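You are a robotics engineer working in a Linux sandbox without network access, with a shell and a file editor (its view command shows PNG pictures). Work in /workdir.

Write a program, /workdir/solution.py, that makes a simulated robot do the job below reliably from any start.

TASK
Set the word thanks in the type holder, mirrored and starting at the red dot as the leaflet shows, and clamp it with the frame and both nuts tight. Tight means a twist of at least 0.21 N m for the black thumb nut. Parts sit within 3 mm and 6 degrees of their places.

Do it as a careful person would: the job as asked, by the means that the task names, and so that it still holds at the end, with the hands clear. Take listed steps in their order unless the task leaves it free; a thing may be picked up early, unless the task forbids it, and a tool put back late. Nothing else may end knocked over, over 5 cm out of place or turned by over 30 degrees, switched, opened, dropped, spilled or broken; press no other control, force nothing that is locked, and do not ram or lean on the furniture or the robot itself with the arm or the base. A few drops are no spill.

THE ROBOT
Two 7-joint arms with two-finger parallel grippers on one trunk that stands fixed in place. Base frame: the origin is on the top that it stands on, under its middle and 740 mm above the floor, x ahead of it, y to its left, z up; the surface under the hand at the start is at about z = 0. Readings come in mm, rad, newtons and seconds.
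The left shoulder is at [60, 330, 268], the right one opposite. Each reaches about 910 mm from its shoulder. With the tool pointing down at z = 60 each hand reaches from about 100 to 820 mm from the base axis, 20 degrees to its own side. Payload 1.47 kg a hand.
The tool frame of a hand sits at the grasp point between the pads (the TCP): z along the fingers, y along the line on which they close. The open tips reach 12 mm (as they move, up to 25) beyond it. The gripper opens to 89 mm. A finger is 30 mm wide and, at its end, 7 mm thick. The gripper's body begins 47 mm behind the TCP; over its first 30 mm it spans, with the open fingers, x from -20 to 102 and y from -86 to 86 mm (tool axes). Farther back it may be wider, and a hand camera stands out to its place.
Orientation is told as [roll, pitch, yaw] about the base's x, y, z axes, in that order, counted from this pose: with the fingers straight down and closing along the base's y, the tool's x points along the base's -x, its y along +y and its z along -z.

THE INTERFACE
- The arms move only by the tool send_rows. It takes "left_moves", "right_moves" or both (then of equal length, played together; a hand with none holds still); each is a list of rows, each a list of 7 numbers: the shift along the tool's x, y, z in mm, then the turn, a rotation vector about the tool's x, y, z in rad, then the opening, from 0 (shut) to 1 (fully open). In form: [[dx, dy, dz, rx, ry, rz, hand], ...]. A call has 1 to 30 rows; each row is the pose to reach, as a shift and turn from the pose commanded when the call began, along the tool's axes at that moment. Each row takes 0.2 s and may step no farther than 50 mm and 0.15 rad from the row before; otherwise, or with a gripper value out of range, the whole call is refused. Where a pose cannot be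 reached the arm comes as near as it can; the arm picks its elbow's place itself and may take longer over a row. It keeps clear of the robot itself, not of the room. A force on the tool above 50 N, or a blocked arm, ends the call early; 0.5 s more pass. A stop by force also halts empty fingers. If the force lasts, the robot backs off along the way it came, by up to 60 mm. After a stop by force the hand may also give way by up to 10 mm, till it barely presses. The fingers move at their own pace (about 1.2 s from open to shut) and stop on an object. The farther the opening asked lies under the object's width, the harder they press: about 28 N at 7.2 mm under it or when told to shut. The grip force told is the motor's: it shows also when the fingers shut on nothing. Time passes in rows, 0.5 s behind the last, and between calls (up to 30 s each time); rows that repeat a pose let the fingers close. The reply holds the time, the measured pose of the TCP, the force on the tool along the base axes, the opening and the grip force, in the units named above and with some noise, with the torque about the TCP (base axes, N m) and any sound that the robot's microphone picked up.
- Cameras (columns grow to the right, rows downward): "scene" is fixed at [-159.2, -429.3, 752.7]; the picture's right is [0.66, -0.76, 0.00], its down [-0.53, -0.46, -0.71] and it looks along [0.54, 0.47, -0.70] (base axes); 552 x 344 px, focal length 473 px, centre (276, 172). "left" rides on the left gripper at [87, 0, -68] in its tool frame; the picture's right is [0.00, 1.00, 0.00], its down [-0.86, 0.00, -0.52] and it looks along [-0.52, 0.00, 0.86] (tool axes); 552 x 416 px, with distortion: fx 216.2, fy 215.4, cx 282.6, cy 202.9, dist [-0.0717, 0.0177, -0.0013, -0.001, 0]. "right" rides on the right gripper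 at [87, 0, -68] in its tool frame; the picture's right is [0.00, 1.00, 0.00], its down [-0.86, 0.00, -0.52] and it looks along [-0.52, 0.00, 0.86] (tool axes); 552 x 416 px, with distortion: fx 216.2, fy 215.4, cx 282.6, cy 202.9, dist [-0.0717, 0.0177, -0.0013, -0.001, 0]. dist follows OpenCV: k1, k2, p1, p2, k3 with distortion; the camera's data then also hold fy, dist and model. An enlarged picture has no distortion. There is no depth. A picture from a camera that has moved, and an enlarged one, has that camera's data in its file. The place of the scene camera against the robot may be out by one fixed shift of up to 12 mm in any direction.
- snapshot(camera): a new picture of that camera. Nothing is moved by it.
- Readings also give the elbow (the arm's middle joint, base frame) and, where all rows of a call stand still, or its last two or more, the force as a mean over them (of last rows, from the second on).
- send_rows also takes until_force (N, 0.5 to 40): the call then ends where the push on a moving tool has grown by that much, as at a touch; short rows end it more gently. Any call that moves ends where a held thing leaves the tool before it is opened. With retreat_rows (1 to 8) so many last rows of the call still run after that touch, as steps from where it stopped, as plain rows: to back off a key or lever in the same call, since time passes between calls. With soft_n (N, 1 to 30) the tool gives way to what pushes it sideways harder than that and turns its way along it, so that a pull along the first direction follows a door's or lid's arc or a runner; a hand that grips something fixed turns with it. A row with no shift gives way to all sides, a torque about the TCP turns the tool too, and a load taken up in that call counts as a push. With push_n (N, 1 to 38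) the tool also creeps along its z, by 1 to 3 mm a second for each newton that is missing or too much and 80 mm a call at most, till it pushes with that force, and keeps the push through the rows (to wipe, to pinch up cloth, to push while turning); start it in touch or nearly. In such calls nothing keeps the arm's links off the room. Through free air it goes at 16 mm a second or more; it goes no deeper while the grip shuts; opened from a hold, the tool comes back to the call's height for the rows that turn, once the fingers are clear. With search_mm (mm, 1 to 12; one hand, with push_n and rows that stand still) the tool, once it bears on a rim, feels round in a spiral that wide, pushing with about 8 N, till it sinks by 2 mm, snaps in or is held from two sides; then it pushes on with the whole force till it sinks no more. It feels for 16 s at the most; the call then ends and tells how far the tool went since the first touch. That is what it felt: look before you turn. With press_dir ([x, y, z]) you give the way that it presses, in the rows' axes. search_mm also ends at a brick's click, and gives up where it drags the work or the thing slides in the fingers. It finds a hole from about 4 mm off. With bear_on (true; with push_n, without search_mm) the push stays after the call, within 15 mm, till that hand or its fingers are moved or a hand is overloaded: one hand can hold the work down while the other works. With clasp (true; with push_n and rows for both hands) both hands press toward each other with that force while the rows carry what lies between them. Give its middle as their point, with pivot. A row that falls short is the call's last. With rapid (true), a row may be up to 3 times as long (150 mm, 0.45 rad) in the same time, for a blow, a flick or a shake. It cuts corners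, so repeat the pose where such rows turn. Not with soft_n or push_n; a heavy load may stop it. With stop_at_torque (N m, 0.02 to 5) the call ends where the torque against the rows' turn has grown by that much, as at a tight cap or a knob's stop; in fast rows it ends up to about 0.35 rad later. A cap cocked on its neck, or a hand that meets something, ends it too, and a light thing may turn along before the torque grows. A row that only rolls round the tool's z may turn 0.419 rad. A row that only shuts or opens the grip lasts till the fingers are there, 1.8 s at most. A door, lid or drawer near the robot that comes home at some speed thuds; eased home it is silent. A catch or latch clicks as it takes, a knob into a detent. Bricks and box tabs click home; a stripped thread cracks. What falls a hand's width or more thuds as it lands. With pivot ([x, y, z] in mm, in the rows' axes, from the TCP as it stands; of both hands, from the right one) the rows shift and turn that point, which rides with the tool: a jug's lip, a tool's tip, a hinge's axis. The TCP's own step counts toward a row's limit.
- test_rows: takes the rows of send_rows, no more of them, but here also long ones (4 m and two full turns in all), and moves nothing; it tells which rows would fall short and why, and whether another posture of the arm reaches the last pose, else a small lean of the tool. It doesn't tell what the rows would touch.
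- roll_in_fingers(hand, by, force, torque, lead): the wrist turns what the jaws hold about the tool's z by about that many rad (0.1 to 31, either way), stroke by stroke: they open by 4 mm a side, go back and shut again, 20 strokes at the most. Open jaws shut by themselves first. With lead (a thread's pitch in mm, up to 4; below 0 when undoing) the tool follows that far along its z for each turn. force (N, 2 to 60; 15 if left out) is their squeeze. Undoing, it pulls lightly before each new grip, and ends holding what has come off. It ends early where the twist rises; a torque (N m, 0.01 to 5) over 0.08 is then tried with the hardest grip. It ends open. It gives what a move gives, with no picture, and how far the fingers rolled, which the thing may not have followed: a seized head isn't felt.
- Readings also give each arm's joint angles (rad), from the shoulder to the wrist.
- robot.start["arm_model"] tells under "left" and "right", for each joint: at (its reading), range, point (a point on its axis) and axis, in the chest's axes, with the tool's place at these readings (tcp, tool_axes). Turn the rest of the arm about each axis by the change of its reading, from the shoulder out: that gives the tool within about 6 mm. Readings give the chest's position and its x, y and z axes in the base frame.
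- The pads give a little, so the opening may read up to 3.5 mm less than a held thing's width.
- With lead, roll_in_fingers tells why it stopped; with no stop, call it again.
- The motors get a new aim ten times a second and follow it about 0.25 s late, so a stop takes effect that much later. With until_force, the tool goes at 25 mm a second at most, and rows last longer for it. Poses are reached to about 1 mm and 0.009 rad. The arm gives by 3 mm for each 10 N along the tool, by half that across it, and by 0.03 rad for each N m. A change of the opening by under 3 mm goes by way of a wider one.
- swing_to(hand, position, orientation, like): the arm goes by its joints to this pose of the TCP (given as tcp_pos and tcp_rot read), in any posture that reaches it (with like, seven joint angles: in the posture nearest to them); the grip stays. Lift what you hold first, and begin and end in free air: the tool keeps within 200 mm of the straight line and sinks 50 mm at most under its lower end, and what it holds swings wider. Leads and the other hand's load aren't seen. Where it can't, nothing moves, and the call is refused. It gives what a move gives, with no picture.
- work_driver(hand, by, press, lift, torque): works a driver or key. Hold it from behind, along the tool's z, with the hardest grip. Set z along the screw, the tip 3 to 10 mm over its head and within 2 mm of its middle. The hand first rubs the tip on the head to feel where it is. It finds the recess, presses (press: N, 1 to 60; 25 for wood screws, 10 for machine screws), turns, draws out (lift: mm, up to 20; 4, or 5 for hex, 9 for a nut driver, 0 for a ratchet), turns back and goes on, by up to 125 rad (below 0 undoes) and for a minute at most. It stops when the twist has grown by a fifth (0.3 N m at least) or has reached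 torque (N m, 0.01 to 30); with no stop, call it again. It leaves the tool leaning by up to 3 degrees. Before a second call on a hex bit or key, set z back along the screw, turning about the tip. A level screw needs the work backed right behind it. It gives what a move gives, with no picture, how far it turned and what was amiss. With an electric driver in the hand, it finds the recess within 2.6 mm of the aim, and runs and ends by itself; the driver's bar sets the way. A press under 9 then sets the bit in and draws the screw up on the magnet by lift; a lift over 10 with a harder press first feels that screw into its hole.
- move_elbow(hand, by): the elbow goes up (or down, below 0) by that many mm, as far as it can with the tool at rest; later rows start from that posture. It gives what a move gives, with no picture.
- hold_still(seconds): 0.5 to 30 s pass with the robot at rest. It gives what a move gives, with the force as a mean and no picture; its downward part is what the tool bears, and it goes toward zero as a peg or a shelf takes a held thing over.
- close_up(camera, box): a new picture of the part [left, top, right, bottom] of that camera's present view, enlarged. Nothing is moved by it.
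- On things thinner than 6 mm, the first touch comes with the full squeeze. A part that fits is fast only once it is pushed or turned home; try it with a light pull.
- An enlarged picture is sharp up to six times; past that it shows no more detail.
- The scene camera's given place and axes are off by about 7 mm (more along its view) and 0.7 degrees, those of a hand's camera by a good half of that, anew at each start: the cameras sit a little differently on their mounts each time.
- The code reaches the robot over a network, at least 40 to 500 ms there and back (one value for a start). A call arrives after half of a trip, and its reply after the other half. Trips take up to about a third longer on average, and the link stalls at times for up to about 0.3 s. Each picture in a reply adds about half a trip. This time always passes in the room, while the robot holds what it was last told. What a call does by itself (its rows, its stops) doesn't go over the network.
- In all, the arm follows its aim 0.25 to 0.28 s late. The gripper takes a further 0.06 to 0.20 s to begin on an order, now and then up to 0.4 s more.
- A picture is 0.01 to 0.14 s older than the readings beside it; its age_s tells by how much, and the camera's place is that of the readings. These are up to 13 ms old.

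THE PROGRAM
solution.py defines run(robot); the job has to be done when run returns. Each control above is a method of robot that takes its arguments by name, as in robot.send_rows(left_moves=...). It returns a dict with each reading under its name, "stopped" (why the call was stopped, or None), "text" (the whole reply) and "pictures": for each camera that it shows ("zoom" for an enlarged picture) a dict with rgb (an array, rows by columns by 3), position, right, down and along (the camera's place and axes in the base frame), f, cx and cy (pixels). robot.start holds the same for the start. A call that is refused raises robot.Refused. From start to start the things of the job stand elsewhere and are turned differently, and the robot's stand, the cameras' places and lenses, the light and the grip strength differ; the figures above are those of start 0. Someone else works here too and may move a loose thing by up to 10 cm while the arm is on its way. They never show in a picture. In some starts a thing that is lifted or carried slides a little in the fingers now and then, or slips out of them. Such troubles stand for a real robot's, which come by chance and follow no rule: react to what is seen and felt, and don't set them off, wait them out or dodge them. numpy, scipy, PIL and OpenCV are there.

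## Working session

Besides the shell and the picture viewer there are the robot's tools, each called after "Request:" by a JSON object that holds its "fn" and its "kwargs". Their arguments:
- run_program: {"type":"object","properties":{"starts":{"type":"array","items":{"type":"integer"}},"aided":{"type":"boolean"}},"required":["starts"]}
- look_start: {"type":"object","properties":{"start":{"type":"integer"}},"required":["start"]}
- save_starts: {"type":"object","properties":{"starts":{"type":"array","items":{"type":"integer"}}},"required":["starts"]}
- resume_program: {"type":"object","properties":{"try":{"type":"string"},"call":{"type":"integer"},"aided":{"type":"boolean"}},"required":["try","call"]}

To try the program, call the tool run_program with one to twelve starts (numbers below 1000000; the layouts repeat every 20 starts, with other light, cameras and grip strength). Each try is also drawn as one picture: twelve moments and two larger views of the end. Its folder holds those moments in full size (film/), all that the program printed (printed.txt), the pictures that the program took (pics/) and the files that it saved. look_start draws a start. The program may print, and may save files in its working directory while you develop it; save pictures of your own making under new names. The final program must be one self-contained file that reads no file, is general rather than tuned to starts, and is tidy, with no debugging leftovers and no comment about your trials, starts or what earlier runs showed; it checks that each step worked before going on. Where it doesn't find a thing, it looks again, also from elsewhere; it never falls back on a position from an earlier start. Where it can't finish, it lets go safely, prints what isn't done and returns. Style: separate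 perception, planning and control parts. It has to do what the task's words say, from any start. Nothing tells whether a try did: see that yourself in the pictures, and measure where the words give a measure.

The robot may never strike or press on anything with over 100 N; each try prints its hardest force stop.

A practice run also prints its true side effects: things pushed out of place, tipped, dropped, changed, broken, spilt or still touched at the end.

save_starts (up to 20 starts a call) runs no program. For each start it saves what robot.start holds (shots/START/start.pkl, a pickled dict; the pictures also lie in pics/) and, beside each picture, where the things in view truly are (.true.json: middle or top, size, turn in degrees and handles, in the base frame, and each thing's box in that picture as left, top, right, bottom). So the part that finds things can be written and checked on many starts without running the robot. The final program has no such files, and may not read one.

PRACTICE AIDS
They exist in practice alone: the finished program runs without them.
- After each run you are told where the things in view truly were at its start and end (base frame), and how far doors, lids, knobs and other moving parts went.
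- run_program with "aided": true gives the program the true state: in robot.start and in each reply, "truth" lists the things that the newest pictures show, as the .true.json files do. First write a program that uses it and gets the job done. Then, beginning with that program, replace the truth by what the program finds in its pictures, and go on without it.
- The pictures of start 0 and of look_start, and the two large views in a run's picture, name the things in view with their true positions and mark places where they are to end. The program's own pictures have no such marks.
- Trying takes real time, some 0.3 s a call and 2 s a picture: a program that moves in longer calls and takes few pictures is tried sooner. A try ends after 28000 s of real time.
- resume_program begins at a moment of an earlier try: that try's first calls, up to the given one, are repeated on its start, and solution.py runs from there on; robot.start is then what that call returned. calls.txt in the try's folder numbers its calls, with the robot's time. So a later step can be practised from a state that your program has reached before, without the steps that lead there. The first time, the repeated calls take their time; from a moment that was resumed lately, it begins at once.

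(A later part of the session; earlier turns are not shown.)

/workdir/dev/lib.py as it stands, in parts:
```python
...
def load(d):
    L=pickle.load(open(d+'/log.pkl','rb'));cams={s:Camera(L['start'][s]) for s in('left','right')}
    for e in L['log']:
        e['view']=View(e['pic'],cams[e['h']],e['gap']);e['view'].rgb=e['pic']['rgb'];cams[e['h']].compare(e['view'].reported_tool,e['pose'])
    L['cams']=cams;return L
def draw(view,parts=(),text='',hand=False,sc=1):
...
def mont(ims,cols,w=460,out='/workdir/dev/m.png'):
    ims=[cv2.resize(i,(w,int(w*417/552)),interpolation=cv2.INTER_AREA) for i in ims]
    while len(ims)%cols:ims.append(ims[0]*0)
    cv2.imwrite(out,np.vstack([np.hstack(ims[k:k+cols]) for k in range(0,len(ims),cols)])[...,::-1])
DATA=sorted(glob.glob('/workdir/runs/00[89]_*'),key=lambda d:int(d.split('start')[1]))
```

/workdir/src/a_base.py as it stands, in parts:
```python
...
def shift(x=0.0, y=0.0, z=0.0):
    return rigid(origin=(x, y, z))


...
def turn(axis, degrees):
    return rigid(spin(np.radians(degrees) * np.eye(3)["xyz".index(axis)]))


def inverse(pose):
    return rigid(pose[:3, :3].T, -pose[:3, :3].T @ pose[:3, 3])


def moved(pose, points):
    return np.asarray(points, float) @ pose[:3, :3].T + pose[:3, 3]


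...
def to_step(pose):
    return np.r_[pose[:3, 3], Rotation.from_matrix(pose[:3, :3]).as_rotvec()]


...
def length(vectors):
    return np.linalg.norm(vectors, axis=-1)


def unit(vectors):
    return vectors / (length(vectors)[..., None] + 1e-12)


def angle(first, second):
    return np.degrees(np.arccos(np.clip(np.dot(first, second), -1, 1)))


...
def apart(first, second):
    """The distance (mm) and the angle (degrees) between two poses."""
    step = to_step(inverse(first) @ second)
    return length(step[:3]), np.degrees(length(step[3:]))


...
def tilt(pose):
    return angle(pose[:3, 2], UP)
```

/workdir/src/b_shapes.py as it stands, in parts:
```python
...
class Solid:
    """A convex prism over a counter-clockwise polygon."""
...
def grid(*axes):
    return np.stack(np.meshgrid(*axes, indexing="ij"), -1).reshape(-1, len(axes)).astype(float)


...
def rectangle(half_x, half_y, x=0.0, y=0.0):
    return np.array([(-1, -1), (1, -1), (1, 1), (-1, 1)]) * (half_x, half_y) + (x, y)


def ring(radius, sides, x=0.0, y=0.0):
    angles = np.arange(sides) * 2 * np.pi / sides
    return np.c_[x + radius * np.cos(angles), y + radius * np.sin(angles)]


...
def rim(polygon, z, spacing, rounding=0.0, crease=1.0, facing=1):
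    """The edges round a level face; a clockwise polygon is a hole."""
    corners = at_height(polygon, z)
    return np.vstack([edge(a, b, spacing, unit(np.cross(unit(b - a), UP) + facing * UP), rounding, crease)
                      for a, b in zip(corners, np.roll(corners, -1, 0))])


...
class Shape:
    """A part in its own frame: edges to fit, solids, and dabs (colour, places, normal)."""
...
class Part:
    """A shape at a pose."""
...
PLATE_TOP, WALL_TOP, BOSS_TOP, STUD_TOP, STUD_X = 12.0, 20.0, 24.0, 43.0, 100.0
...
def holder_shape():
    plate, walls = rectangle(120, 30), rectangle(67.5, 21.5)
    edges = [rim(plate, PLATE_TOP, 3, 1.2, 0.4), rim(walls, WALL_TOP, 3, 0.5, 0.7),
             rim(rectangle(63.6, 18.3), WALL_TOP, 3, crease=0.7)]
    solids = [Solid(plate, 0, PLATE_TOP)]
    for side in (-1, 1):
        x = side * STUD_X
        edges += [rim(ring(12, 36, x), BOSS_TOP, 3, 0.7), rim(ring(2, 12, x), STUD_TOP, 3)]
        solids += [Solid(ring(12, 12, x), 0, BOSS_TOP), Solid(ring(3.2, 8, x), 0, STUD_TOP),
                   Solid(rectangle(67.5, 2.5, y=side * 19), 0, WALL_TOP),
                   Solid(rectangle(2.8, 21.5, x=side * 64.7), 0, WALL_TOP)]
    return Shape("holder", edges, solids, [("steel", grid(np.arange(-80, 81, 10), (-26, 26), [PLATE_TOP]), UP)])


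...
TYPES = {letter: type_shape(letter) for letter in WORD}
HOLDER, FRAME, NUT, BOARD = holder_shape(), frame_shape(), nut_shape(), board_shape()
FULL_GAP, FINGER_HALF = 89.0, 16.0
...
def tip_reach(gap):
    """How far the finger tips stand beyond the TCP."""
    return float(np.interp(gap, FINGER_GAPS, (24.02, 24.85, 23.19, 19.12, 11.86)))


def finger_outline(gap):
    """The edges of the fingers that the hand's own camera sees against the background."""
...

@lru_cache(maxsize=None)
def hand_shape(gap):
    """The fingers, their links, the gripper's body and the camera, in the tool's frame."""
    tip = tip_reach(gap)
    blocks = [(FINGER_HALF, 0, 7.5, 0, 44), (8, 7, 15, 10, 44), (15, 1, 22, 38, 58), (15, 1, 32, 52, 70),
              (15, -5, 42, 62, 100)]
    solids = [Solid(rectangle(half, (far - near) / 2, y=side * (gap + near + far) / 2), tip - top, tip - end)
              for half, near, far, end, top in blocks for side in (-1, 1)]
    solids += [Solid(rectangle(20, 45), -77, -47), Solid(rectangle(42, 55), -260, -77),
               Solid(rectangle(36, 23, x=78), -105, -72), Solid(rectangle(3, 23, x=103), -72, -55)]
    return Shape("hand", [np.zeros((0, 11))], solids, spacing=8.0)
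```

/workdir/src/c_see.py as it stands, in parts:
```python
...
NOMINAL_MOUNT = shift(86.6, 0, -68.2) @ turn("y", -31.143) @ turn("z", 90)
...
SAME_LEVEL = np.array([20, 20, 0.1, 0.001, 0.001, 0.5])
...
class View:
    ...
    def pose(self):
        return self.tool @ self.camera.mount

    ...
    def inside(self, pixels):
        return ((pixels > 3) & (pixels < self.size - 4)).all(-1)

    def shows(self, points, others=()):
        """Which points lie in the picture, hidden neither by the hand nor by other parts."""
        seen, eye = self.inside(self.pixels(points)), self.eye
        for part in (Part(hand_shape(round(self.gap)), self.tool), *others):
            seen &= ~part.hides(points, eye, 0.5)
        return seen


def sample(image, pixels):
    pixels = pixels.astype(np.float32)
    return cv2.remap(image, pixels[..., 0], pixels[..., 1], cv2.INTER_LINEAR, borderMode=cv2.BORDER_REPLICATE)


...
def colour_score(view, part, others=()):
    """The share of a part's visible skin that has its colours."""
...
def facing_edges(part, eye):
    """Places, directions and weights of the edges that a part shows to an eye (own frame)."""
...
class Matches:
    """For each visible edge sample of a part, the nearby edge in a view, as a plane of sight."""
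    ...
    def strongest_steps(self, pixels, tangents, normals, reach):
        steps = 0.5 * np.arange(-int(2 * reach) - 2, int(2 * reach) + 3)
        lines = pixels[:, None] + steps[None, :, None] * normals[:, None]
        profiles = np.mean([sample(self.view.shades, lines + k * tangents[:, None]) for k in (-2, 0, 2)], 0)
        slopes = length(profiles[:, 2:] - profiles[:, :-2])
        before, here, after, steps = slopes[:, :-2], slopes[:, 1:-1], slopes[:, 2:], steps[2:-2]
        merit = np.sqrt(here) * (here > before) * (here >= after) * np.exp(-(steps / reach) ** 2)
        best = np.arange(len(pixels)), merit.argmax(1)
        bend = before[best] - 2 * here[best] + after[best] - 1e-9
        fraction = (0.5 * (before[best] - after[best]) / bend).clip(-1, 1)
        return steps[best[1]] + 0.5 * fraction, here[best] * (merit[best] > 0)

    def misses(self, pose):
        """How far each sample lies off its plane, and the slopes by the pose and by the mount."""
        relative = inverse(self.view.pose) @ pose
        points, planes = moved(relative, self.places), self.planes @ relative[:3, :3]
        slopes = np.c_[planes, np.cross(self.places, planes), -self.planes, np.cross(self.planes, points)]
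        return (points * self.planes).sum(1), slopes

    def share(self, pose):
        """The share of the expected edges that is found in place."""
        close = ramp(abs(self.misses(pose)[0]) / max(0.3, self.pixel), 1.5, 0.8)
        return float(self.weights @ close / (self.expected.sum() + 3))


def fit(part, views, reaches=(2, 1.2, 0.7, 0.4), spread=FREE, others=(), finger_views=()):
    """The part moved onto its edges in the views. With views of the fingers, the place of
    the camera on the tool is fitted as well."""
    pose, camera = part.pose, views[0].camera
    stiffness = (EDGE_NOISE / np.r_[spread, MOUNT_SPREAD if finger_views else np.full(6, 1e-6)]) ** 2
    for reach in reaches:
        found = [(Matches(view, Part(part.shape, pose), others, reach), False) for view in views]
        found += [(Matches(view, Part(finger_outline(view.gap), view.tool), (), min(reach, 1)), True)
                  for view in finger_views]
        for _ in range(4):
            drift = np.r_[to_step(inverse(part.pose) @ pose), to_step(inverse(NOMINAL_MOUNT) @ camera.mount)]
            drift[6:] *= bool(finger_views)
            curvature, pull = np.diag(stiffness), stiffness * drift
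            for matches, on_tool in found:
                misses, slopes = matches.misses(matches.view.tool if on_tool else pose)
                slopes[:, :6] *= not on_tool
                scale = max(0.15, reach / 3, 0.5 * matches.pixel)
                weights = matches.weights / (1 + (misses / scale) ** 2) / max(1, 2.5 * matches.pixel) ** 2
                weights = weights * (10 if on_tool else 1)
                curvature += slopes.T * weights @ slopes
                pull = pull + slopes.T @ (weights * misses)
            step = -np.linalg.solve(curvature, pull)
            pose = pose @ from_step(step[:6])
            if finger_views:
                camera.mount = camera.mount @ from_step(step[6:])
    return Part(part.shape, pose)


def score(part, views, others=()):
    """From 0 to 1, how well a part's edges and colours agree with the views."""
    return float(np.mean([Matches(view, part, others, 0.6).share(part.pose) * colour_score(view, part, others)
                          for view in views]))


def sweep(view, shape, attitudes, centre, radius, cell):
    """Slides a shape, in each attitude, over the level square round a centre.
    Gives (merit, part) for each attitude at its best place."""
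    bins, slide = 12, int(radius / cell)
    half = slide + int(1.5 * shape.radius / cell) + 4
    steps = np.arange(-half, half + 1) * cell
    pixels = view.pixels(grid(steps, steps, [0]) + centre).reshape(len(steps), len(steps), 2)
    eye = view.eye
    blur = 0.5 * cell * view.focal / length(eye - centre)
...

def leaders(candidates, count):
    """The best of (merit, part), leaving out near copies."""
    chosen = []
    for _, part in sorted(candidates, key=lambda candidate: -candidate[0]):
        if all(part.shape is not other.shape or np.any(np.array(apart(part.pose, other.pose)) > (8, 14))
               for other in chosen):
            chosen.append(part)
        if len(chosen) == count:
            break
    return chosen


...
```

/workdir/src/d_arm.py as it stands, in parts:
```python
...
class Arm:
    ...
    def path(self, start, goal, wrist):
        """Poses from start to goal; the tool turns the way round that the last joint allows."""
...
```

View /workdir/dev/m.png

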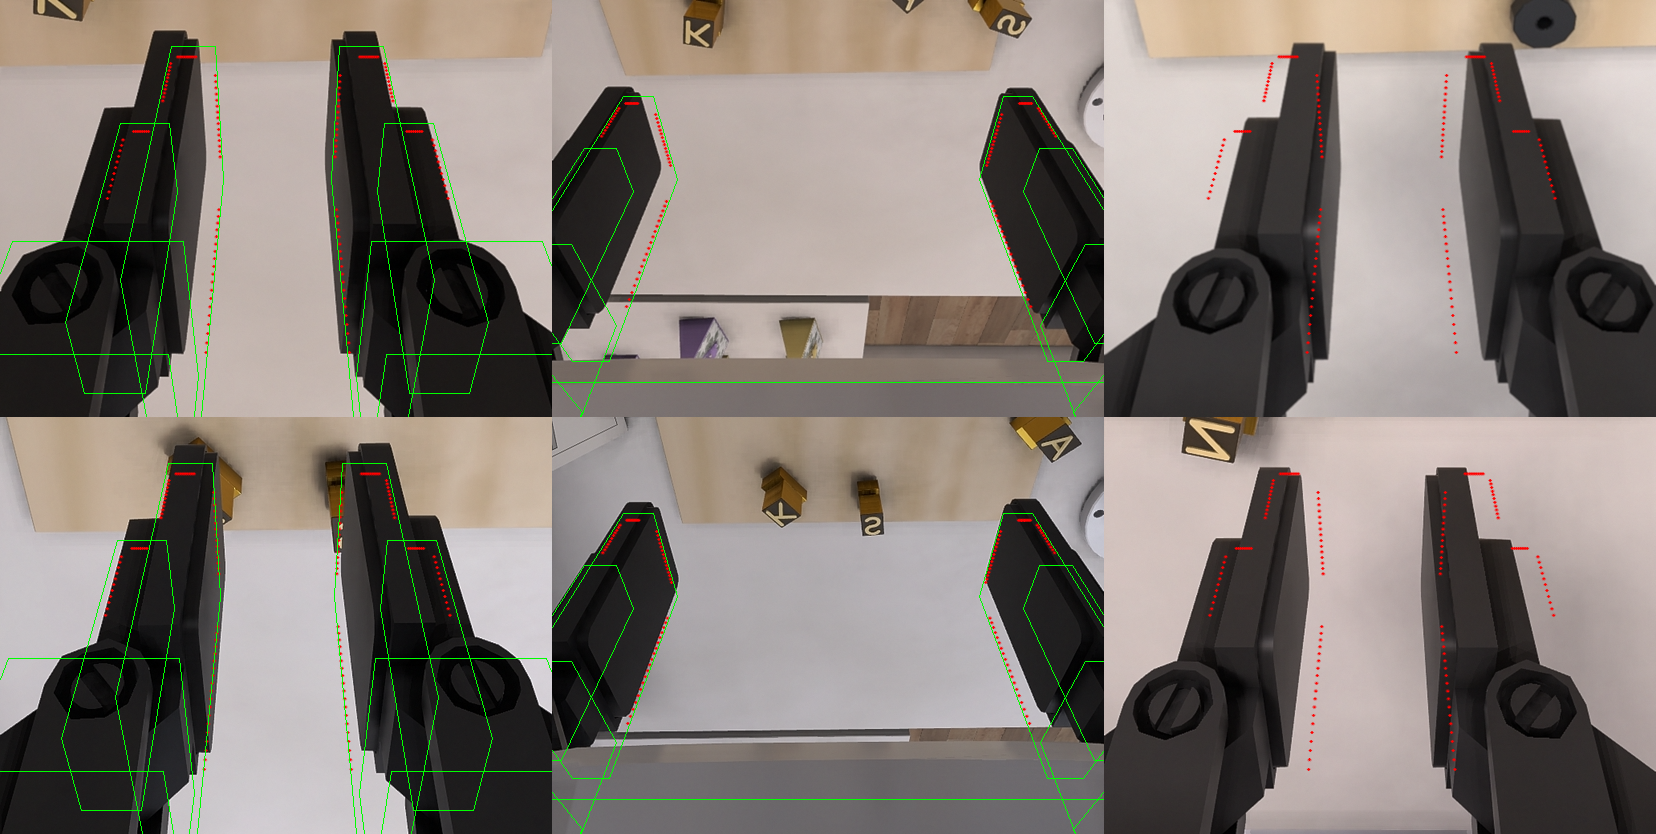

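```bash
cd /workdir && python3 - <<'E'
s=open('src/c_see.py').read()
a=s.index('def sweep(');b=s.index('def leaders(')
new='''def edge_maps(view, centre, half, cell, bins):
    """For each direction, how strong an edge the view shows over a level square."""
    steps = np.arange(-half, half + 1) * cell
    pixels = view.pixels(grid(steps, steps, [0]) + centre).reshape(len(steps), len(steps), 2)
    blur = 0.4 * cell * view.focal / length(view.eye - centre)
    flat = sample(cv2.GaussianBlur(view.shades, (0, 0), blur), pixels)
    along_x, along_y = (cv2.Sobel(flat, -1, *order) / 8 for order in ((0, 1), (1, 0)))
    doubled = ((along_x + 1j * along_y) ** 2).sum(-1)
    strength, heading = view.inside(pixels) * abs(doubled) / (abs(doubled) + 0.04 ** 2), np.angle(doubled)
    return np.float32([cv2.GaussianBlur(strength * (np.cos(heading - 2 * np.pi * k / bins).clip(0) ** 2 - 0.15),
                                        (0, 0), 0.8) for k in range(bins)])


def sweep(views, guesses, radius, cell):
    """Slides each guessed part over a level square; gives (merit, part) for its best place."""
    bins, slide = 12, int(radius / cell)
    centre = np.mean([guess.middle for guess in guesses], 0)
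    half = slide + int(1.5 * max(guess.shape.radius for guess in guesses) / cell) + 4
    windows = [np.lib.stride_tricks.sliding_window_view(edge_maps(view, centre, half, cell, bins),
                                                        (2 * slide + 1,) * 2, (1, 2)) for view in views]
    eyes, results = [view.eye for view in views], []
    for guess in guesses:
        merits = 0
        for eye, window in zip(eyes, windows):
            places, along, weights = (values[::2] for values in facing_edges(guess, eye))
            rays = moved(guess.pose, np.array([places, places + 0.1 * along])) - eye
            spots, ahead = (rays * (centre[2] - eye[2]) / rays[..., 2:] + eye - centre)[..., :2]
            normal = np.arctan2(*(ahead - spots).T[::-1]) + np.pi / 2
            cells = (np.round(spots / cell).astype(int) + half - slide).clip(0, 2 * (half - slide))
            patches = window[np.round(normal / np.pi * bins).astype(int) % bins, cells[:, 0], cells[:, 1]]
            merits = merits + np.tensordot(np.float32(weights), patches, 1) / (weights.sum() + 10)
        best = np.array(np.unravel_index(merits.argmax(), merits.shape))
        results.append((float(merits.max()), Part(guess.shape, shift(*(best - slide) * cell) @ guess.pose)))
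    return results


'''
s=s[:a]+new+s[b:]
s+='''

def calibrate(finger_views):
    """Finds the camera's place on its tool from views of the fingers."""
    view = finger_views[0]
    guesses = [Part(finger_outline(view.gap), shift(z=height) @ view.tool) for height in range(-12, 13, 2)]
    fingers = leaders(sweep([view], guesses, 16, 0.4), 1)[0]
    view.camera.mount = inverse(fingers.pose) @ view.pose
    fit(fingers, [], (1, 1, 0.6, 0.4), finger_views=finger_views)
'''
s=s.replace("pose, camera = part.pose, views[0].camera","pose, camera = part.pose, (finger_views or views)[0].camera")
open('src/c_see.py','w').write(s)
E
cat > dev/t_cal.py <<'E'
exec(open('dev/lib.py').read())
import time
for d in DATA:
    L=load(d);t=[t for t in L['truth'] if 'holder' in t['name']][0]
    res={}
    for s in('left','right'):
        fv=[e['view'] for e in L['log'] if e['tag']=='fingers' and e['h']==s]
        t0=time.time();calibrate(fv);m1=to_step(inverse(NOMINAL_MOUNT)@fv[0].camera.mount)*[1,1,1,1e3,1e3,1e3]
        sc=[Matches(v,Part(finger_outline(v.gap),v.tool),(),.6).share(v.tool) for v in fv]
        hv=[e['view'] for e in L['log'] if e['tag']=='holder' and e['h']==s]
        g=Part(HOLDER,shift(*t['centre'])@turn('z',t['yaw'])@shift(z=-21.5))
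        one=[fit(g,[v],(8,5,3,2,1.2,.7,.4)) for v in hv]
        h=fit(one[0],hv,(2,1.2,.7,.4,.4),finger_views=fv);m2=to_step(inverse(NOMINAL_MOUNT)@fv[0].camera.mount)*[1,1,1,1e3,1e3,1e3]
        two=[fit(h,[v]) for v in hv];res[s]=h
        print(d[-7:],s[0],m1.round(1),np.array(sc),m2.round(1),'%.2f'%score(h,hv),(one[0].middle-one[1].middle).round(1),(two[0].middle-two[1].middle).round(1))
    print('   L-R',(res['left'].middle-res['right'].middle),np.round(apart(res['left'].pose,res['right'].pose)[1],2),res['left'].pose[2,3].round(2),round(tilt(res['left'].pose),2))
E
python3 dev/t_cal.py
```

```text
_start0 l [ 2.6  3.7  3.6 -7.8 -2.6 -1.3] [0.7  0.97] [ 2.3  4.   3.4 -4.9 -0.3 -1.2] 0.81 [ 0.1 -0.8  4.5] [-0.2 -0.5  2.3]
_start0 r [-3.6  2.7  1.4  3.6  0.9 -1.3] [0.97 0.97] [-3.5  2.7  1.4  2.8  0.3 -1.2] 0.80 [-0.  -0.2 -1.8] [ 0.1 -0.1 -0.6]
   L-R [ 0.24 -0.62  3.27] 1.62 7.15 2.16
_start2 l [-0.4  1.5  0.2  2.9  0.4  0.5] [0.98 0.97] [-0.5  1.6  0.2  4.3  1.1  0.4] 0.81 [ 0.1 -0.5  3.1] [-0.1 -0.4  3. ]
_start2 r [  0.7  -0.6   3.  -11.8  -3.7  -2.7] [0.95 0.97] [ 0.8 -0.2  2.8 -7.6 -4.1 -2.8] 0.80 [ 1.  -0.2  0.1] [ 0.4 -0.2  0.1]
   L-R [-0.19 -0.31 -0.82] 0.95 4.93 1.91
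_start3 l [-4.2 -2.3 -3.2  0.8  7.2  2.6] [0.98 0.97] [-4.3 -1.7 -3.5  6.3  7.2  2.4] 0.80 [ 0.4 -0.9  3.6] [-0.3 -0.   2.1]
_start3 r [-0.5  2.2  3.3 -2.8 -3.9 -6.6] [0.98 0.97] [-0.4  2.7  3.1  1.9 -4.9 -6.5] 0.80 [ 1.1 -0.1  0.5] [ 0.4 -0.2  0.4]
   L-R [ 0.1  -0.56  0.17] 0.38 6.32 2.14
_start5 l [ 2.7 -7.   4.4 -1.6  7.6 -4.7] [0.98 0.97] [ 2.7 -6.8  4.3  0.   7.4 -4.7] 0.77 [ 0.1 -0.   2.7] [-0.1 -0.   1.7]
_start5 r [-1.9  1.2  5.  -9.8  0.  -1.9] [0.98 0.97] [-1.9  1.4  4.9 -7.5  0.5 -2. ] 0.80 [ 0.7 -0.6 -0.4] [ 0.3 -0.1 -0.4]
   L-R [-0.25 -0.37  0.16] 0.92 5.75 3.45
_start6 l [-1.2  4.8 -0.3 -1.1  3.7  8.5] [0.97 0.97] [-1.2  5.1 -0.4  1.4  3.9  8.4] 0.75 [-0.3  0.1 -3.9] [-0.1  0.  -3.8]
_start6 r [ 3.1  0.1 -4.6 -3.9  1.6 -1.3] [0.98 0.97] [ 3.1  0.  -4.6 -3.9  1.6 -1.3] 0.00 [0. 0. 0.] [0. 0. 0.]
   L-R [-0.04  0.65 -4.8 ] 0.73 3.7 0.73
_start7 l [ 2.7  0.4 -4.2 -1.9  1.7 -3.2] [0.97 0.97] [ 2.7  0.4 -4.2 -1.9  1.8 -3.3] 0.00 [0. 0. 0.] [0. 0. 0.]
_start7 r [ 2.3  4.7 -5.3  0.2 -9.5 -6. ] [0.97 0.97] [ 2.3  4.7 -5.3  0.3 -9.6 -6. ] 0.00 [0. 0. 0.] [0. 0. 0.]
   L-R [0. 0. 0.] 0.0 8.5 0.0
start12 l [ 0.3 -0.8 -8.  -6.6  1.5  1.2] [0.97 0.97] [ 0.3 -0.8 -8.  -6.6  1.6  1.1] 0.00 [0. 0. 0.] [0. 0. 0.]
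start12 r [-2.3 -0.3  3.7 -1.8  5.5 -6.1] [0.98 0.97] [-2.  -0.1  3.5  0.8  3.  -5.9] 0.77 [ 0.5 -2.4 -1.6] [ 0.2 -0.5  0.5]
   L-R [0.25 0.21 2.38] 8.65 6.5 0.0
start14 l [ 1.5 -1.5 -2.6 -5.8  7.6 -3.7] [0.98 0.97] [ 1.6 -1.2 -2.7 -3.7  6.3 -3.6] 0.84 [0.3 0.1 1.7] [-0.2  0.1  1.7]
start14 r [  4.5  -5.1   7.  -10.1  -2.7  -3.6] [0.98 0.97] [ 4.5 -4.4  6.7 -3.  -2.5 -3.6] 0.86 [ 1.3  0.7 -0.9] [ 0.3  0.2 -0.8]
   L-R [-0.38 -0.01  0.31] 0.52 6.49 3.48
start16 l [-2.7  4.5  4.9 -3.1  9.1 -2. ] [0.97 0.97] [-2.8  4.9  4.8  0.8  9.5 -2.2] 0.79 [ 0.6 -0.4  2.4] [ 0.2 -0.4  1.9]
start16 r [-2.4  0.7 -3.2  7.  -4.1 -2.1] [0.91 0.97] [-2.2  0.7 -3.2  7.  -5.3 -1.8] 0.72 [ 0.  -0.7 -2.6] [ 0.1 -0.7 -0. ]
   L-R [ 0.7  -0.54  2.94] 3.4 5.21 1.68
start18 l [-1.  -0.9 -4.1  4.4 -0.9  2.8] [0.98 0.97] [-1.  -0.4 -4.2  8.2 -0.9  2.7] 0.00 [-0.2  0.5 -2.3] [0. 0. 0.]
start18 r [ 0.8 -4.4 -0.5 -7.6 -0.8  4. ] [0.96 0.97] [ 0.5 -3.9 -0.7 -1.9  1.3  3.3] 0.78 [-1.3  1.6 -0.3] [-0.4  0.4  0.3]
   L-R [-0.56  0.18 -2.64] 1.21 4.13 0.53
start19 l [ 1.5  2.1 -1.9 -6.2 -5.5 -4.5] [0.97 0.95] [ 1.7  2.4 -2.  -3.9 -7.1 -4.3] 0.81 [-0.4  0.1 -0.4] [-0.1 -0.1 -0.5]
start19 r [ 1.9  4.6  0.4  6.5 -4.5  0.9] [0.97 0.97] [ 1.9  4.6  0.4  6.1 -4.   0.9] 0.81 [ 0.1  0.2 -0. ] [-0.   0.2 -0.2]
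   L-R [-0.88  0.13  0.04] 0.81 6.94 0.85
```

```bash
cd /workdir && python3 - <<'E'
exec(open('dev/lib.py').read())
ims=[]
for d,s in (DATA[0],'left'),(DATA[5],'left'):
    L=load(d);t=[t for t in L['truth'] if 'holder' in t['name']][0]
    fv=[e['view'] for e in L['log'] if e['tag']=='fingers' and e['h']==s];calibrate(fv)
    hv=[e['view'] for e in L['log'] if e['tag']=='holder' and e['h']==s]
    g=Part(HOLDER,shift(*t['centre'])@turn('z',t['yaw'])@shift(z=-21.5))
    for v in hv:
        p=fit(g,[v],(8,5,3,2,1.2,.7,.4));ims.append(draw(v,[p],sc=2));print(p.pose[2,3],tilt(p.pose),moved(inverse(v.tool),v.eye))
mont(ims,2,900)
E
```

```text
7.208154533942061 1.9960963974989663 [ 81.59   2.59 -67.07]
2.671416664607602 1.9958308586903466 [ 81.59   2.59 -67.07]
8.500000000000004 8.537736462515939e-07 [ 88.41   2.69 -71.99]
8.500000000000004 8.537736462515939e-07 [ 88.41   2.69 -71.99]
```

View /workdir/dev/m.png

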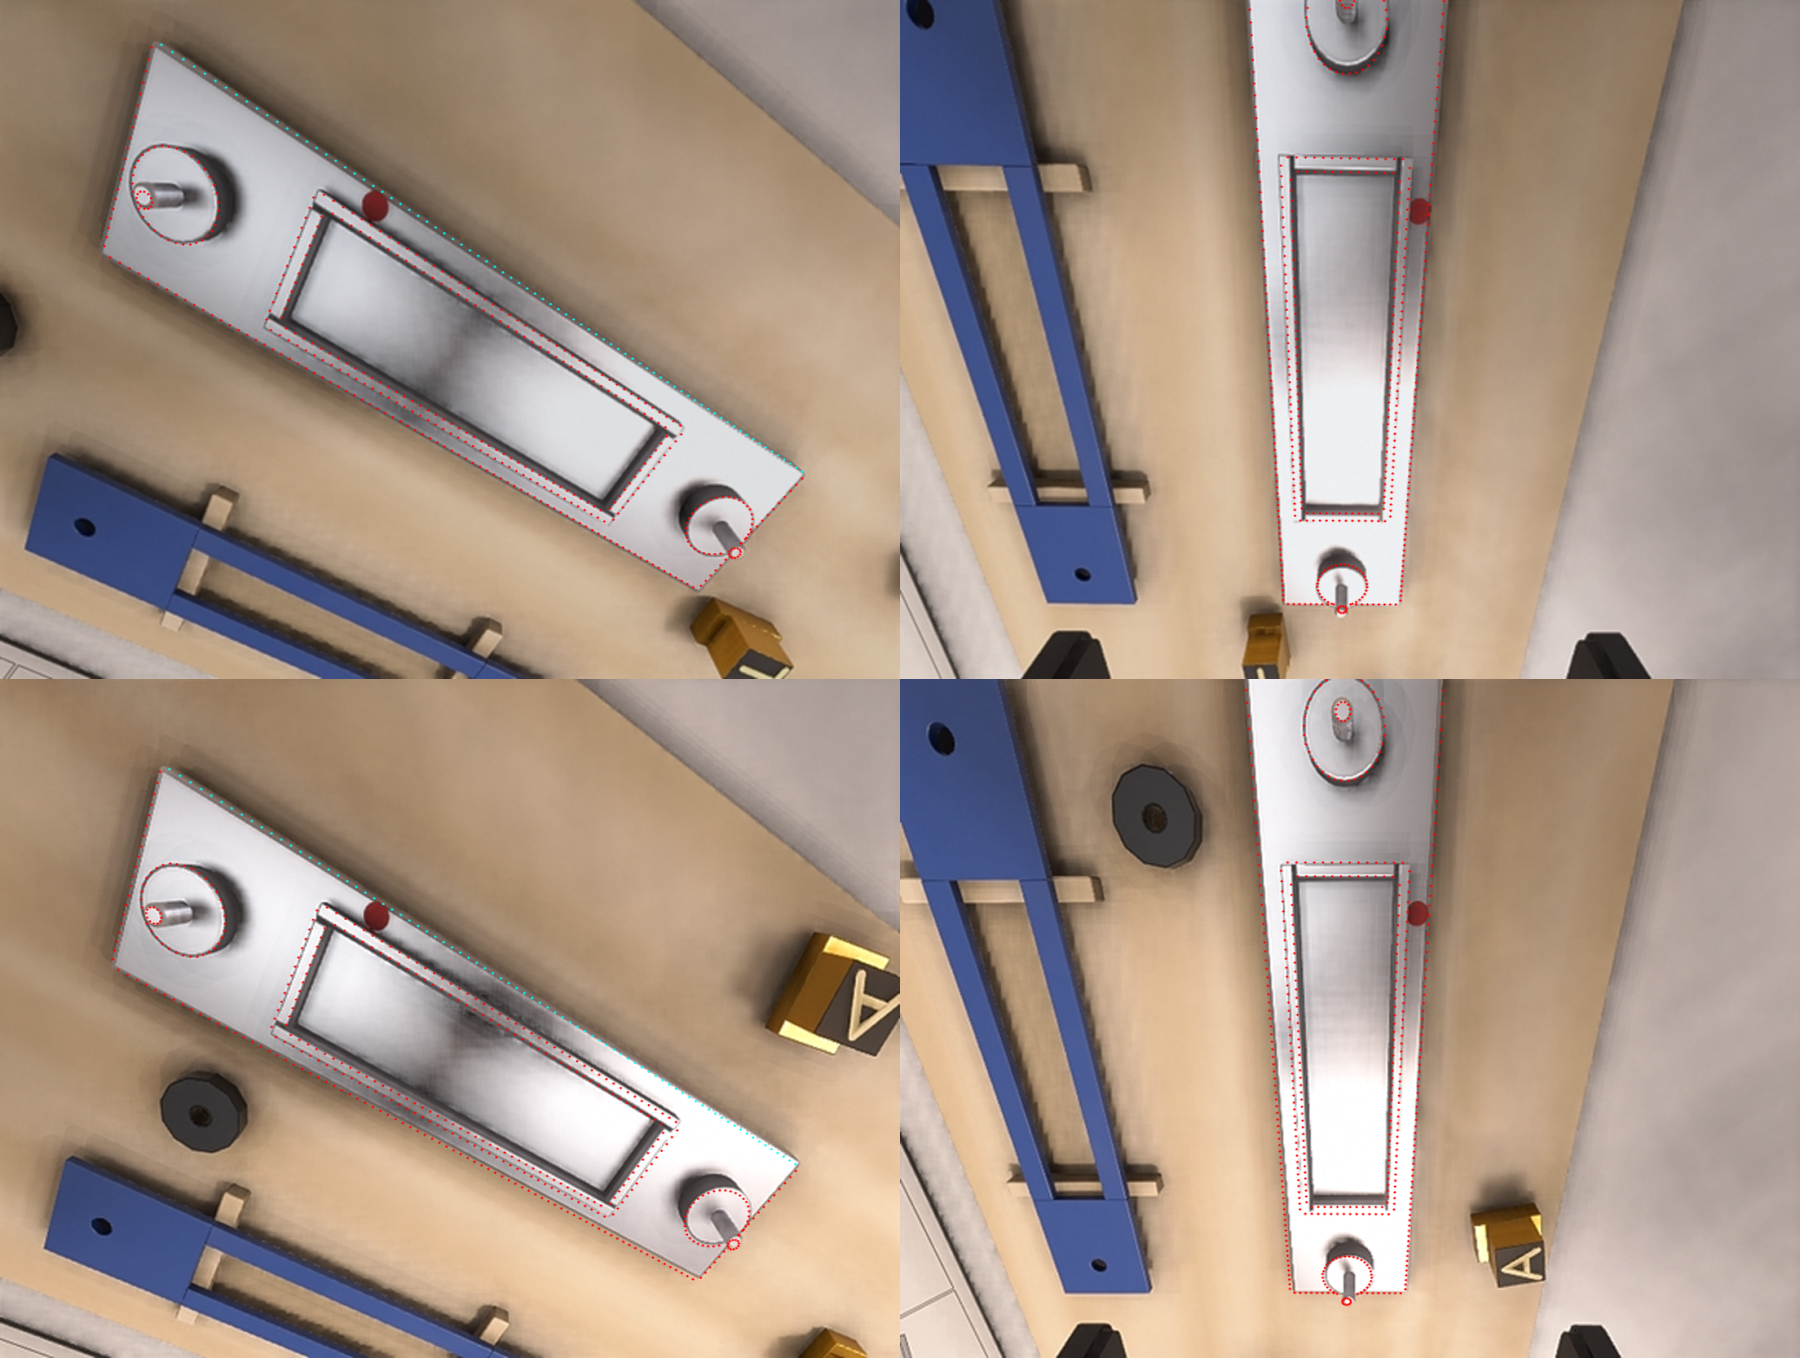

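```bash
cd /workdir && python3 - <<'E'
s=open('src/c_see.py').read()
s=s.replace("""        profiles = np.mean([sample(self.view.shades, lines + k * tangents[:, None]) for k in (-2, 0, 2)], 0)
""","""        profiles = np.mean([sample(self.view.colours, lines + k * tangents[:, None]) for k in (-2, 0, 2)], 0)
        profiles /= profiles.mean(1, keepdims=True) + 0.15 * self.view.brightness + 1
""")
s=s.replace("Part(hand_shape(round(self.gap)), self.tool)","Part(gripper_shape(round(self.gap)), self.tool)")
open('src/c_see.py','w').write(s)
s=open('src/b_shapes.py').read()
s=s.replace("""             rim(rectangle(63.6, 18.3), WALL_TOP, 3, crease=0.7)]""","""             rim(rectangle(63.6, 18.3), WALL_TOP, 4, crease=0.4), rim(rectangle(61.6, 16.3)[::-1], WALL_TOP - 2, 3)]""")
s=s.replace("""                   Solid(rectangle(67.5, 2.5, y=side * 19), 0, WALL_TOP),
                   Solid(rectangle(2.8, 21.5, x=side * 64.7), 0, WALL_TOP)]""","""                   Solid(rectangle(67.5, 1.6, y=side * 19.9), 0, WALL_TOP),
                   Solid(rectangle(1.95, 21.5, x=side * 65.55), 0, WALL_TOP)]""")
a=s.index('@lru_cache')
s=s[:a]+'''@lru_cache(maxsize=None)
def gripper_shape(gap):
    """The fingers, their links and the gripper's body, in the tool's frame."""
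    tip = tip_reach(gap)
    blocks = [(FINGER_HALF, 0, 7.5, 0, 44), (8, 7, 15, 10, 44), (15, 5, 23, 32, 58), (15, 1, 32, 52, 70),
              (15, -5, 42, 62, 100)]
    solids = [Solid(rectangle(half, (far - near) / 2, y=side * (gap + near + far) / 2), tip - top, tip - end)
              for half, near, far, end, top in blocks for side in (-1, 1)]
    solids += [Solid(rectangle(20, 45), -77, -47), Solid(rectangle(42, 55), -160, -77)]
    return Shape("gripper", [np.zeros((0, 11))], solids, spacing=100.0)


@lru_cache(maxsize=None)
def hand_shape(gap):
    """The gripper with its camera and the wrist."""
    solids = [Solid(rectangle(36, 23, x=78), -105, -72), Solid(rectangle(3, 23, x=103), -72, -55),
              Solid(ring(48, 8), -310, -160)]
    return Shape("hand", [np.zeros((0, 11))], gripper_shape(gap).solids + solids, spacing=8.0)
'''
open('src/b_shapes.py','w').write(s)
E
sed -i 's/(8,5,3,2,1.2,.7,.4)/(3,2,2,1.2,1.2,.7,.4)/' dev/t_cal.py; python3 dev/t_cal.py | cut -c1-10,30-200
```

```text
_start0 l -11.   -4.6  -0.4] [0.71 0.97] [ 2.7  3.8  3.4 -7.5 -2.9 -0.6] 0.77 [0.3 0.3 5.2] [-0.3  0.2  1.6]
_start0 r 7  0.6 -1.4] [0.97 0.97] [-3.5  2.5  1.3  0.8  0.1 -1.4] 0.76 [ 0.3 -0.2 -1.7] [0.2 0.1 0.4]
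   L-R [ 027 7.45 2.36
_start2 l 2  0.7  0.4] [0.98 0.97] [-0.5  1.5  0.   2.6  1.1  0.3] 0.77 [0.1 0.3 3. ] [-0.   0.2  2.7]
_start2 r -13.3  -4.1  -2.9] [0.95 0.97] [ 0.7 -0.3  2.7 -9.2 -4.1 -3.1] 0.75 [ 0.9 -0.2 -0.1] [ 0.3 -0.2 -0.1]
   L-R [-027 5.02 2.39
_start3 l 5  7.3  2.3] [0.98 0.97] [-4.4 -2.1 -3.4  1.3  8.   2.1] 0.73 [0.6 0.1 3.1] [0.  0.1 2.6]
_start3 r 5 -4.2 -6.4] [0.98 0.97] [-0.4  2.6  3.1  0.  -4.7 -6.3] 0.77 [ 1.1 -0.3  0.5] [ 0.3 -0.3  0.5]
   L-R [0.6.95 2.36
_start5 l 6  7.9 -4.7] [0.98 0.97] [ 2.8 -6.6  4.1  1.8  6.9 -4.5] 0.76 [ 0.4 -0.8  0.2] [ 0.1 -0.2  0.2]
_start5 r -11.9  -0.4  -2.1] [0.98 0.97] [-2.   1.4  4.7 -8.2  1.  -2.3] 0.75 [ 2.2  1.2 -1. ] [ 0.3 -0.2 -0.5]
   L-R [-064 2.73 3.97
_start6 l    3.9  8. ] [0.97 0.97] [-1.2  4.9 -0.4 -0.8  3.6  8.1] 0.73 [-0.3 -0.8 -4.3] [ 0.1 -0.8 -4.1]
_start6 r 1  2.  -1.5] [0.98 0.97] [ 3.2  1.  -5.1  4.5  1.1 -1.2] 0.76 [-1.4  0.4  1.9] [-0.5  0.3  1.3]
   L-R [ 032 3.21 1.99
_start7 l 8  1.2 -3.2] [0.98 0.97] [ 2.9  0.5 -4.3 -1.5  0.3 -3. ] 0.79 [0.4 0.2 1.8] [-0.2  0.5  1.9]
_start7 r  -4.  -10.   -6.2] [0.97 0.97] [  2.6   4.3  -5.4  -3.3 -11.5  -6.1] 0.78 [0.4 0.1 0.1] [ 0.3 -0.   0.1]
   L-R [-071 7.25 2.23
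start12 l -10.1   1.1   1.2] [0.97 0.97] [ 0.3 -1.  -8.1 -9.7  1.3  1.2] 0.71 [-0.1 -0.2  4.2] [-0.1 -0.1 -0.5]
start12 r 8  4.7 -5.8] [0.98 0.97] [-1.9 -0.1  3.4  0.2  2.3 -5.6] 0.73 [ 0.7 -3.  -1.6] [ 0.2 -0.5  0.8]
   L-R [0.6.57 9.93
start14 l 9  7.5 -3.5] [0.98 0.97] [ 1.5 -1.3 -2.7 -4.9  7.1 -3.6] 0.77 [0.4 0.1 1.8] [-0.   0.1  1.9]
start14 r -10.1  -2.4  -3.4] [0.98 0.97] [ 4.5 -4.3  6.6 -2.5 -2.5 -3.2] 0.80 [0.9 0.1 2.1] [ 0.1  0.4 -1.2]
   L-R [-085 6.54 3.81
start16 l 3  7.7 -1.5] [0.97 0.97] [-2.6  4.7  4.6 -2.2  8.1 -1.5] 0.77 [0.1 0.1 1.5] [-0.2 -0.   1.4]
start16 r 1 -2.2 -3.3] [0.94 0.97] [-2.9  0.7 -3.4  6.4 -0.7 -3.5] 0.72 [ 0.3 -1.  -2.9] [-0.2 -0.6  0.4]
   L-R [ 056 5.57 2.4
start18 l 9 -1.1  2.6] [0.97 0.97] [-1.  -0.6 -4.4  6.1 -0.8  2.6] 0.72 [-0.4 -0.4 -1.6] [-0.1 -0.5 -1.6]
start18 r 6 -1.   4. ] [0.96 0.97] [ 0.8 -4.6 -0.5 -9.4 -1.   4.1] 0.63 [-1.8 -0.3 -4.3] [ 0.3  0.7 -0.9]
   L-R [0.5.36 1.55
start19 l 6 -6.4 -4.9] [0.97 0.94] [ 1.7  2.3 -2.2 -5.  -7.6 -4.6] 0.71 [-0.6  0.2 -0. ] [-0.2 -0.1 -0.2]
start19 r 3 -4.8  1.2] [0.97 0.97] [ 1.9  4.6  0.2  5.9 -3.9  1.2] 0.81 [-0.1  0.7  0.4] [-0.   0.2  0.4]
   L-R [-068 7.18 0.91
```

```bash
cd /workdir && cat > dev/t_res.py <<'E'
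exec(open('dev/lib.py').read())
from collections import defaultdict
G=defaultdict(list);ims=[]
for d in DATA:
    if int(d.split('start')[1]) in(5,12,14):continue
    L=load(d);t=[t for t in L['truth'] if 'holder' in t['name']][0]
    for s in('left','right'):
        fv=[e['view'] for e in L['log'] if e['tag']=='fingers' and e['h']==s];calibrate(fv)
        hv=[e['view'] for e in L['log'] if e['tag']=='holder' and e['h']==s]
        g=Part(HOLDER,shift(*t['centre'][:2],8)@turn('z',t['yaw']))
        h=fit(g,hv,(2,2,1.2,1.2,.7,.7),spread=[20,20,.001,1e-5,1e-5,1],finger_views=fv)
        for v in hv:
            m=Matches(v,h,(),1.0);r,sl=m.misses(h.pose);eye=moved(inverse(h.pose),v.eye)
            for p,rr,n,w in zip(m.places,r,sl[:,:3],m.weights):
                if w<.2:continue
                if p[2]>21: out=unit(np.r_[p[0]-np.sign(p[0])*100,p[1],0]);k='boss' if p[2]<30 else 'stud'
                else:
                    k=min([(abs(abs(p[a])-c)+abs(p[2]-z),nm,a) for nm,a,c,z in[('plx',0,120,12),('ply',1,30,12),('wx',0,67.5,20),('wy',1,21.5,20),('cx',0,63.6,20),('cy',1,18.3,20),('ix',0,61.6,18),('iy',1,16.3,18)]]);out=np.eye(3)[k[2]]*np.sign(p[k[2]]);k=k[1]
                a=np.degrees(np.arctan2((eye-p)@out,(eye-p)[2]))
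                G[k,int(np.floor(a/12)*12+6)].append(-rr/(n@out))
            if len(ims)<2:ims.append(draw(v,[h],sc=3))
for k in sorted({k for k,_ in G}):print(k,' '.join('%d:%.2f/%.2f'%(a,np.median(G[k,a]),np.std(G[k,a])) for kk,a in sorted(G) if kk==k and len(G[k,a])>15))
cv2.imwrite('dev/m.png',np.hstack([ims[0][50:800,150:1100],ims[1][:750,600:1100]])[...,::-1])
E
python3 dev/t_res.py
```

```text
boss -30:-0.19/0.66 -18:-0.02/0.46 -6:-0.04/0.42 6:-0.10/0.38 18:-0.17/0.40 30:0.02/0.46
cx -30:-0.64/0.55 -18:-0.34/0.15 -6:-0.29/0.18
cy -18:-0.28/0.39 -6:-0.27/0.32 6:-0.40/0.26
ix -30:0.37/0.76 -18:0.11/0.48 -6:-0.04/0.26
iy -18:0.38/0.67 -6:-0.36/0.55 6:-0.08/0.35 18:0.07/0.41
plx -42:-0.20/0.56 -30:-0.10/0.49 -18:-0.20/0.31
ply -18:-0.41/0.44 -6:-0.65/0.63 6:-0.10/0.59
stud -42:-0.16/0.41 -30:-0.11/0.43 -18:-0.03/0.40 -6:-0.08/0.41 6:-0.09/0.32 18:-0.15/0.35 30:-0.03/0.53 42:0.17/0.68
wx -30:-0.51/0.65 -18:-0.17/0.40 -6:-0.20/0.31
wy -18:-0.14/0.30 -6:-0.19/0.44 6:-0.34/0.32
```

View /workdir/dev/m.png

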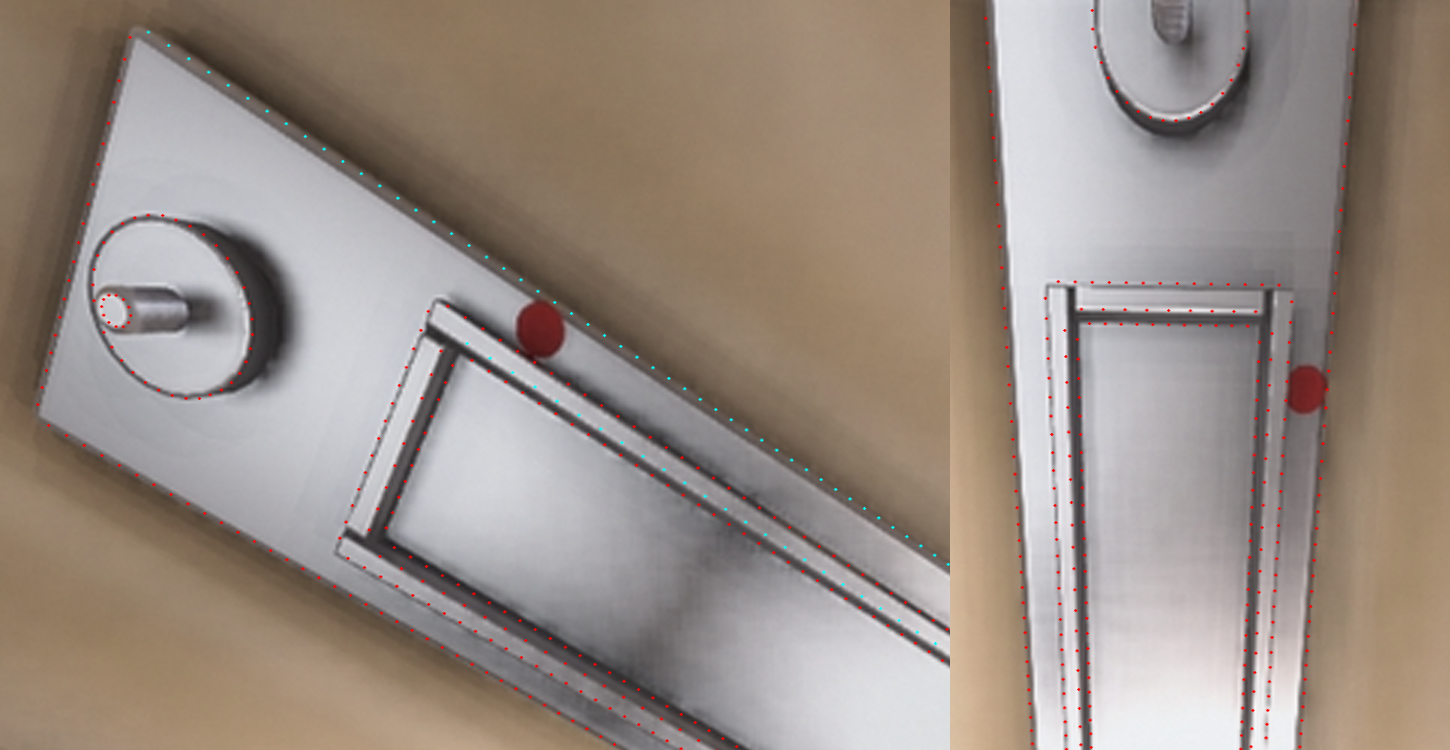

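```bash
cd /workdir && cat >> dev/lib.py <<'E'
def loadcal(d):
    L=load(d);f=d+'/mounts.pkl'
    if not os.path.exists(f):
        for s in('left','right'):calibrate([e['view'] for e in L['log'] if e['tag']=='fingers' and e['h']==s])
        pickle.dump({s:c.mount for s,c in L['cams'].items()},open(f,'wb'))
    for s,m in pickle.load(open(f,'rb')).items():L['cams'][s].mount=m
    return L
def smalls(L):
    for e in L['log']:
        if 'letter' in e['tag'] or 'nut' in e['tag']:
            v=e['view'];t=min([t for t in L['truth'] if t['name']==e['tag']],key=lambda t:length(v.pixels(np.array(t['centre']))-v.size/2))
            if length(v.eye-t['centre'])<330:yield v,t,(NUT if 'nut' in t['name'] else TYPES[t['name'].split()[1].upper()])
E
python3 - <<'E'
exec(open('dev/lib.py').read())
ims=[];R=[]
for d in DATA:
    L=loadcal(d)
    for v,t,sh in smalls(L):
        z={25:8,17:0}.get(t['centre'][2]) if sh is not NUT else {15:8,7:0}.get(t['centre'][2])
        if z is None:continue
        g=Part(sh,shift(*t['centre'][:2],z)@turn('z',t['yaw']))
        a=fit(leaders(sweep([v],[g],4,.5),1)[0],[v],(.7,.4),SAME_LEVEL);b=fit(a,[v],(.7,.5,.4,.4))
        R.append([sh is NUT,*(a.middle-g.middle)[:2],score(a,[v]),*(b.middle-g.middle),tilt(b.pose),score(b,[v]),colour_score(v,b)])
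        if len(R)%9==0:ims.append(draw(v,[b],sc=3)[330:920,430:1220])
R=np.array(R)
for k in(0,1):
    r=R[R[:,0]==k,1:];print(len(r));print(r.mean(0));print(r.std(0));print(r.min(0));print(r.max(0))
mont(ims,4,460)
E
```

```text
57
[-0.12  0.36  0.94 -0.22  0.48 -0.32  0.45  0.95  0.99]
[0.44 0.52 0.02 0.5  0.65 0.56 0.19 0.02 0.  ]
[-0.98 -0.85  0.87 -1.07 -0.85 -1.97  0.08  0.9   0.98]
[1.03 1.79 0.97 1.03 1.66 0.62 0.86 0.97 0.99]
20
[ 0.4  -0.34  0.78  0.47 -0.47 -0.49  1.46  0.8   0.93]
[0.47 0.77 0.03 0.53 1.06 0.54 0.82 0.02 0.01]
[-0.53 -1.75  0.71 -0.62 -2.76 -1.33  0.14  0.75  0.89]
[1.41 1.49 0.83 1.52 2.39 0.64 3.24 0.83 0.94]
```

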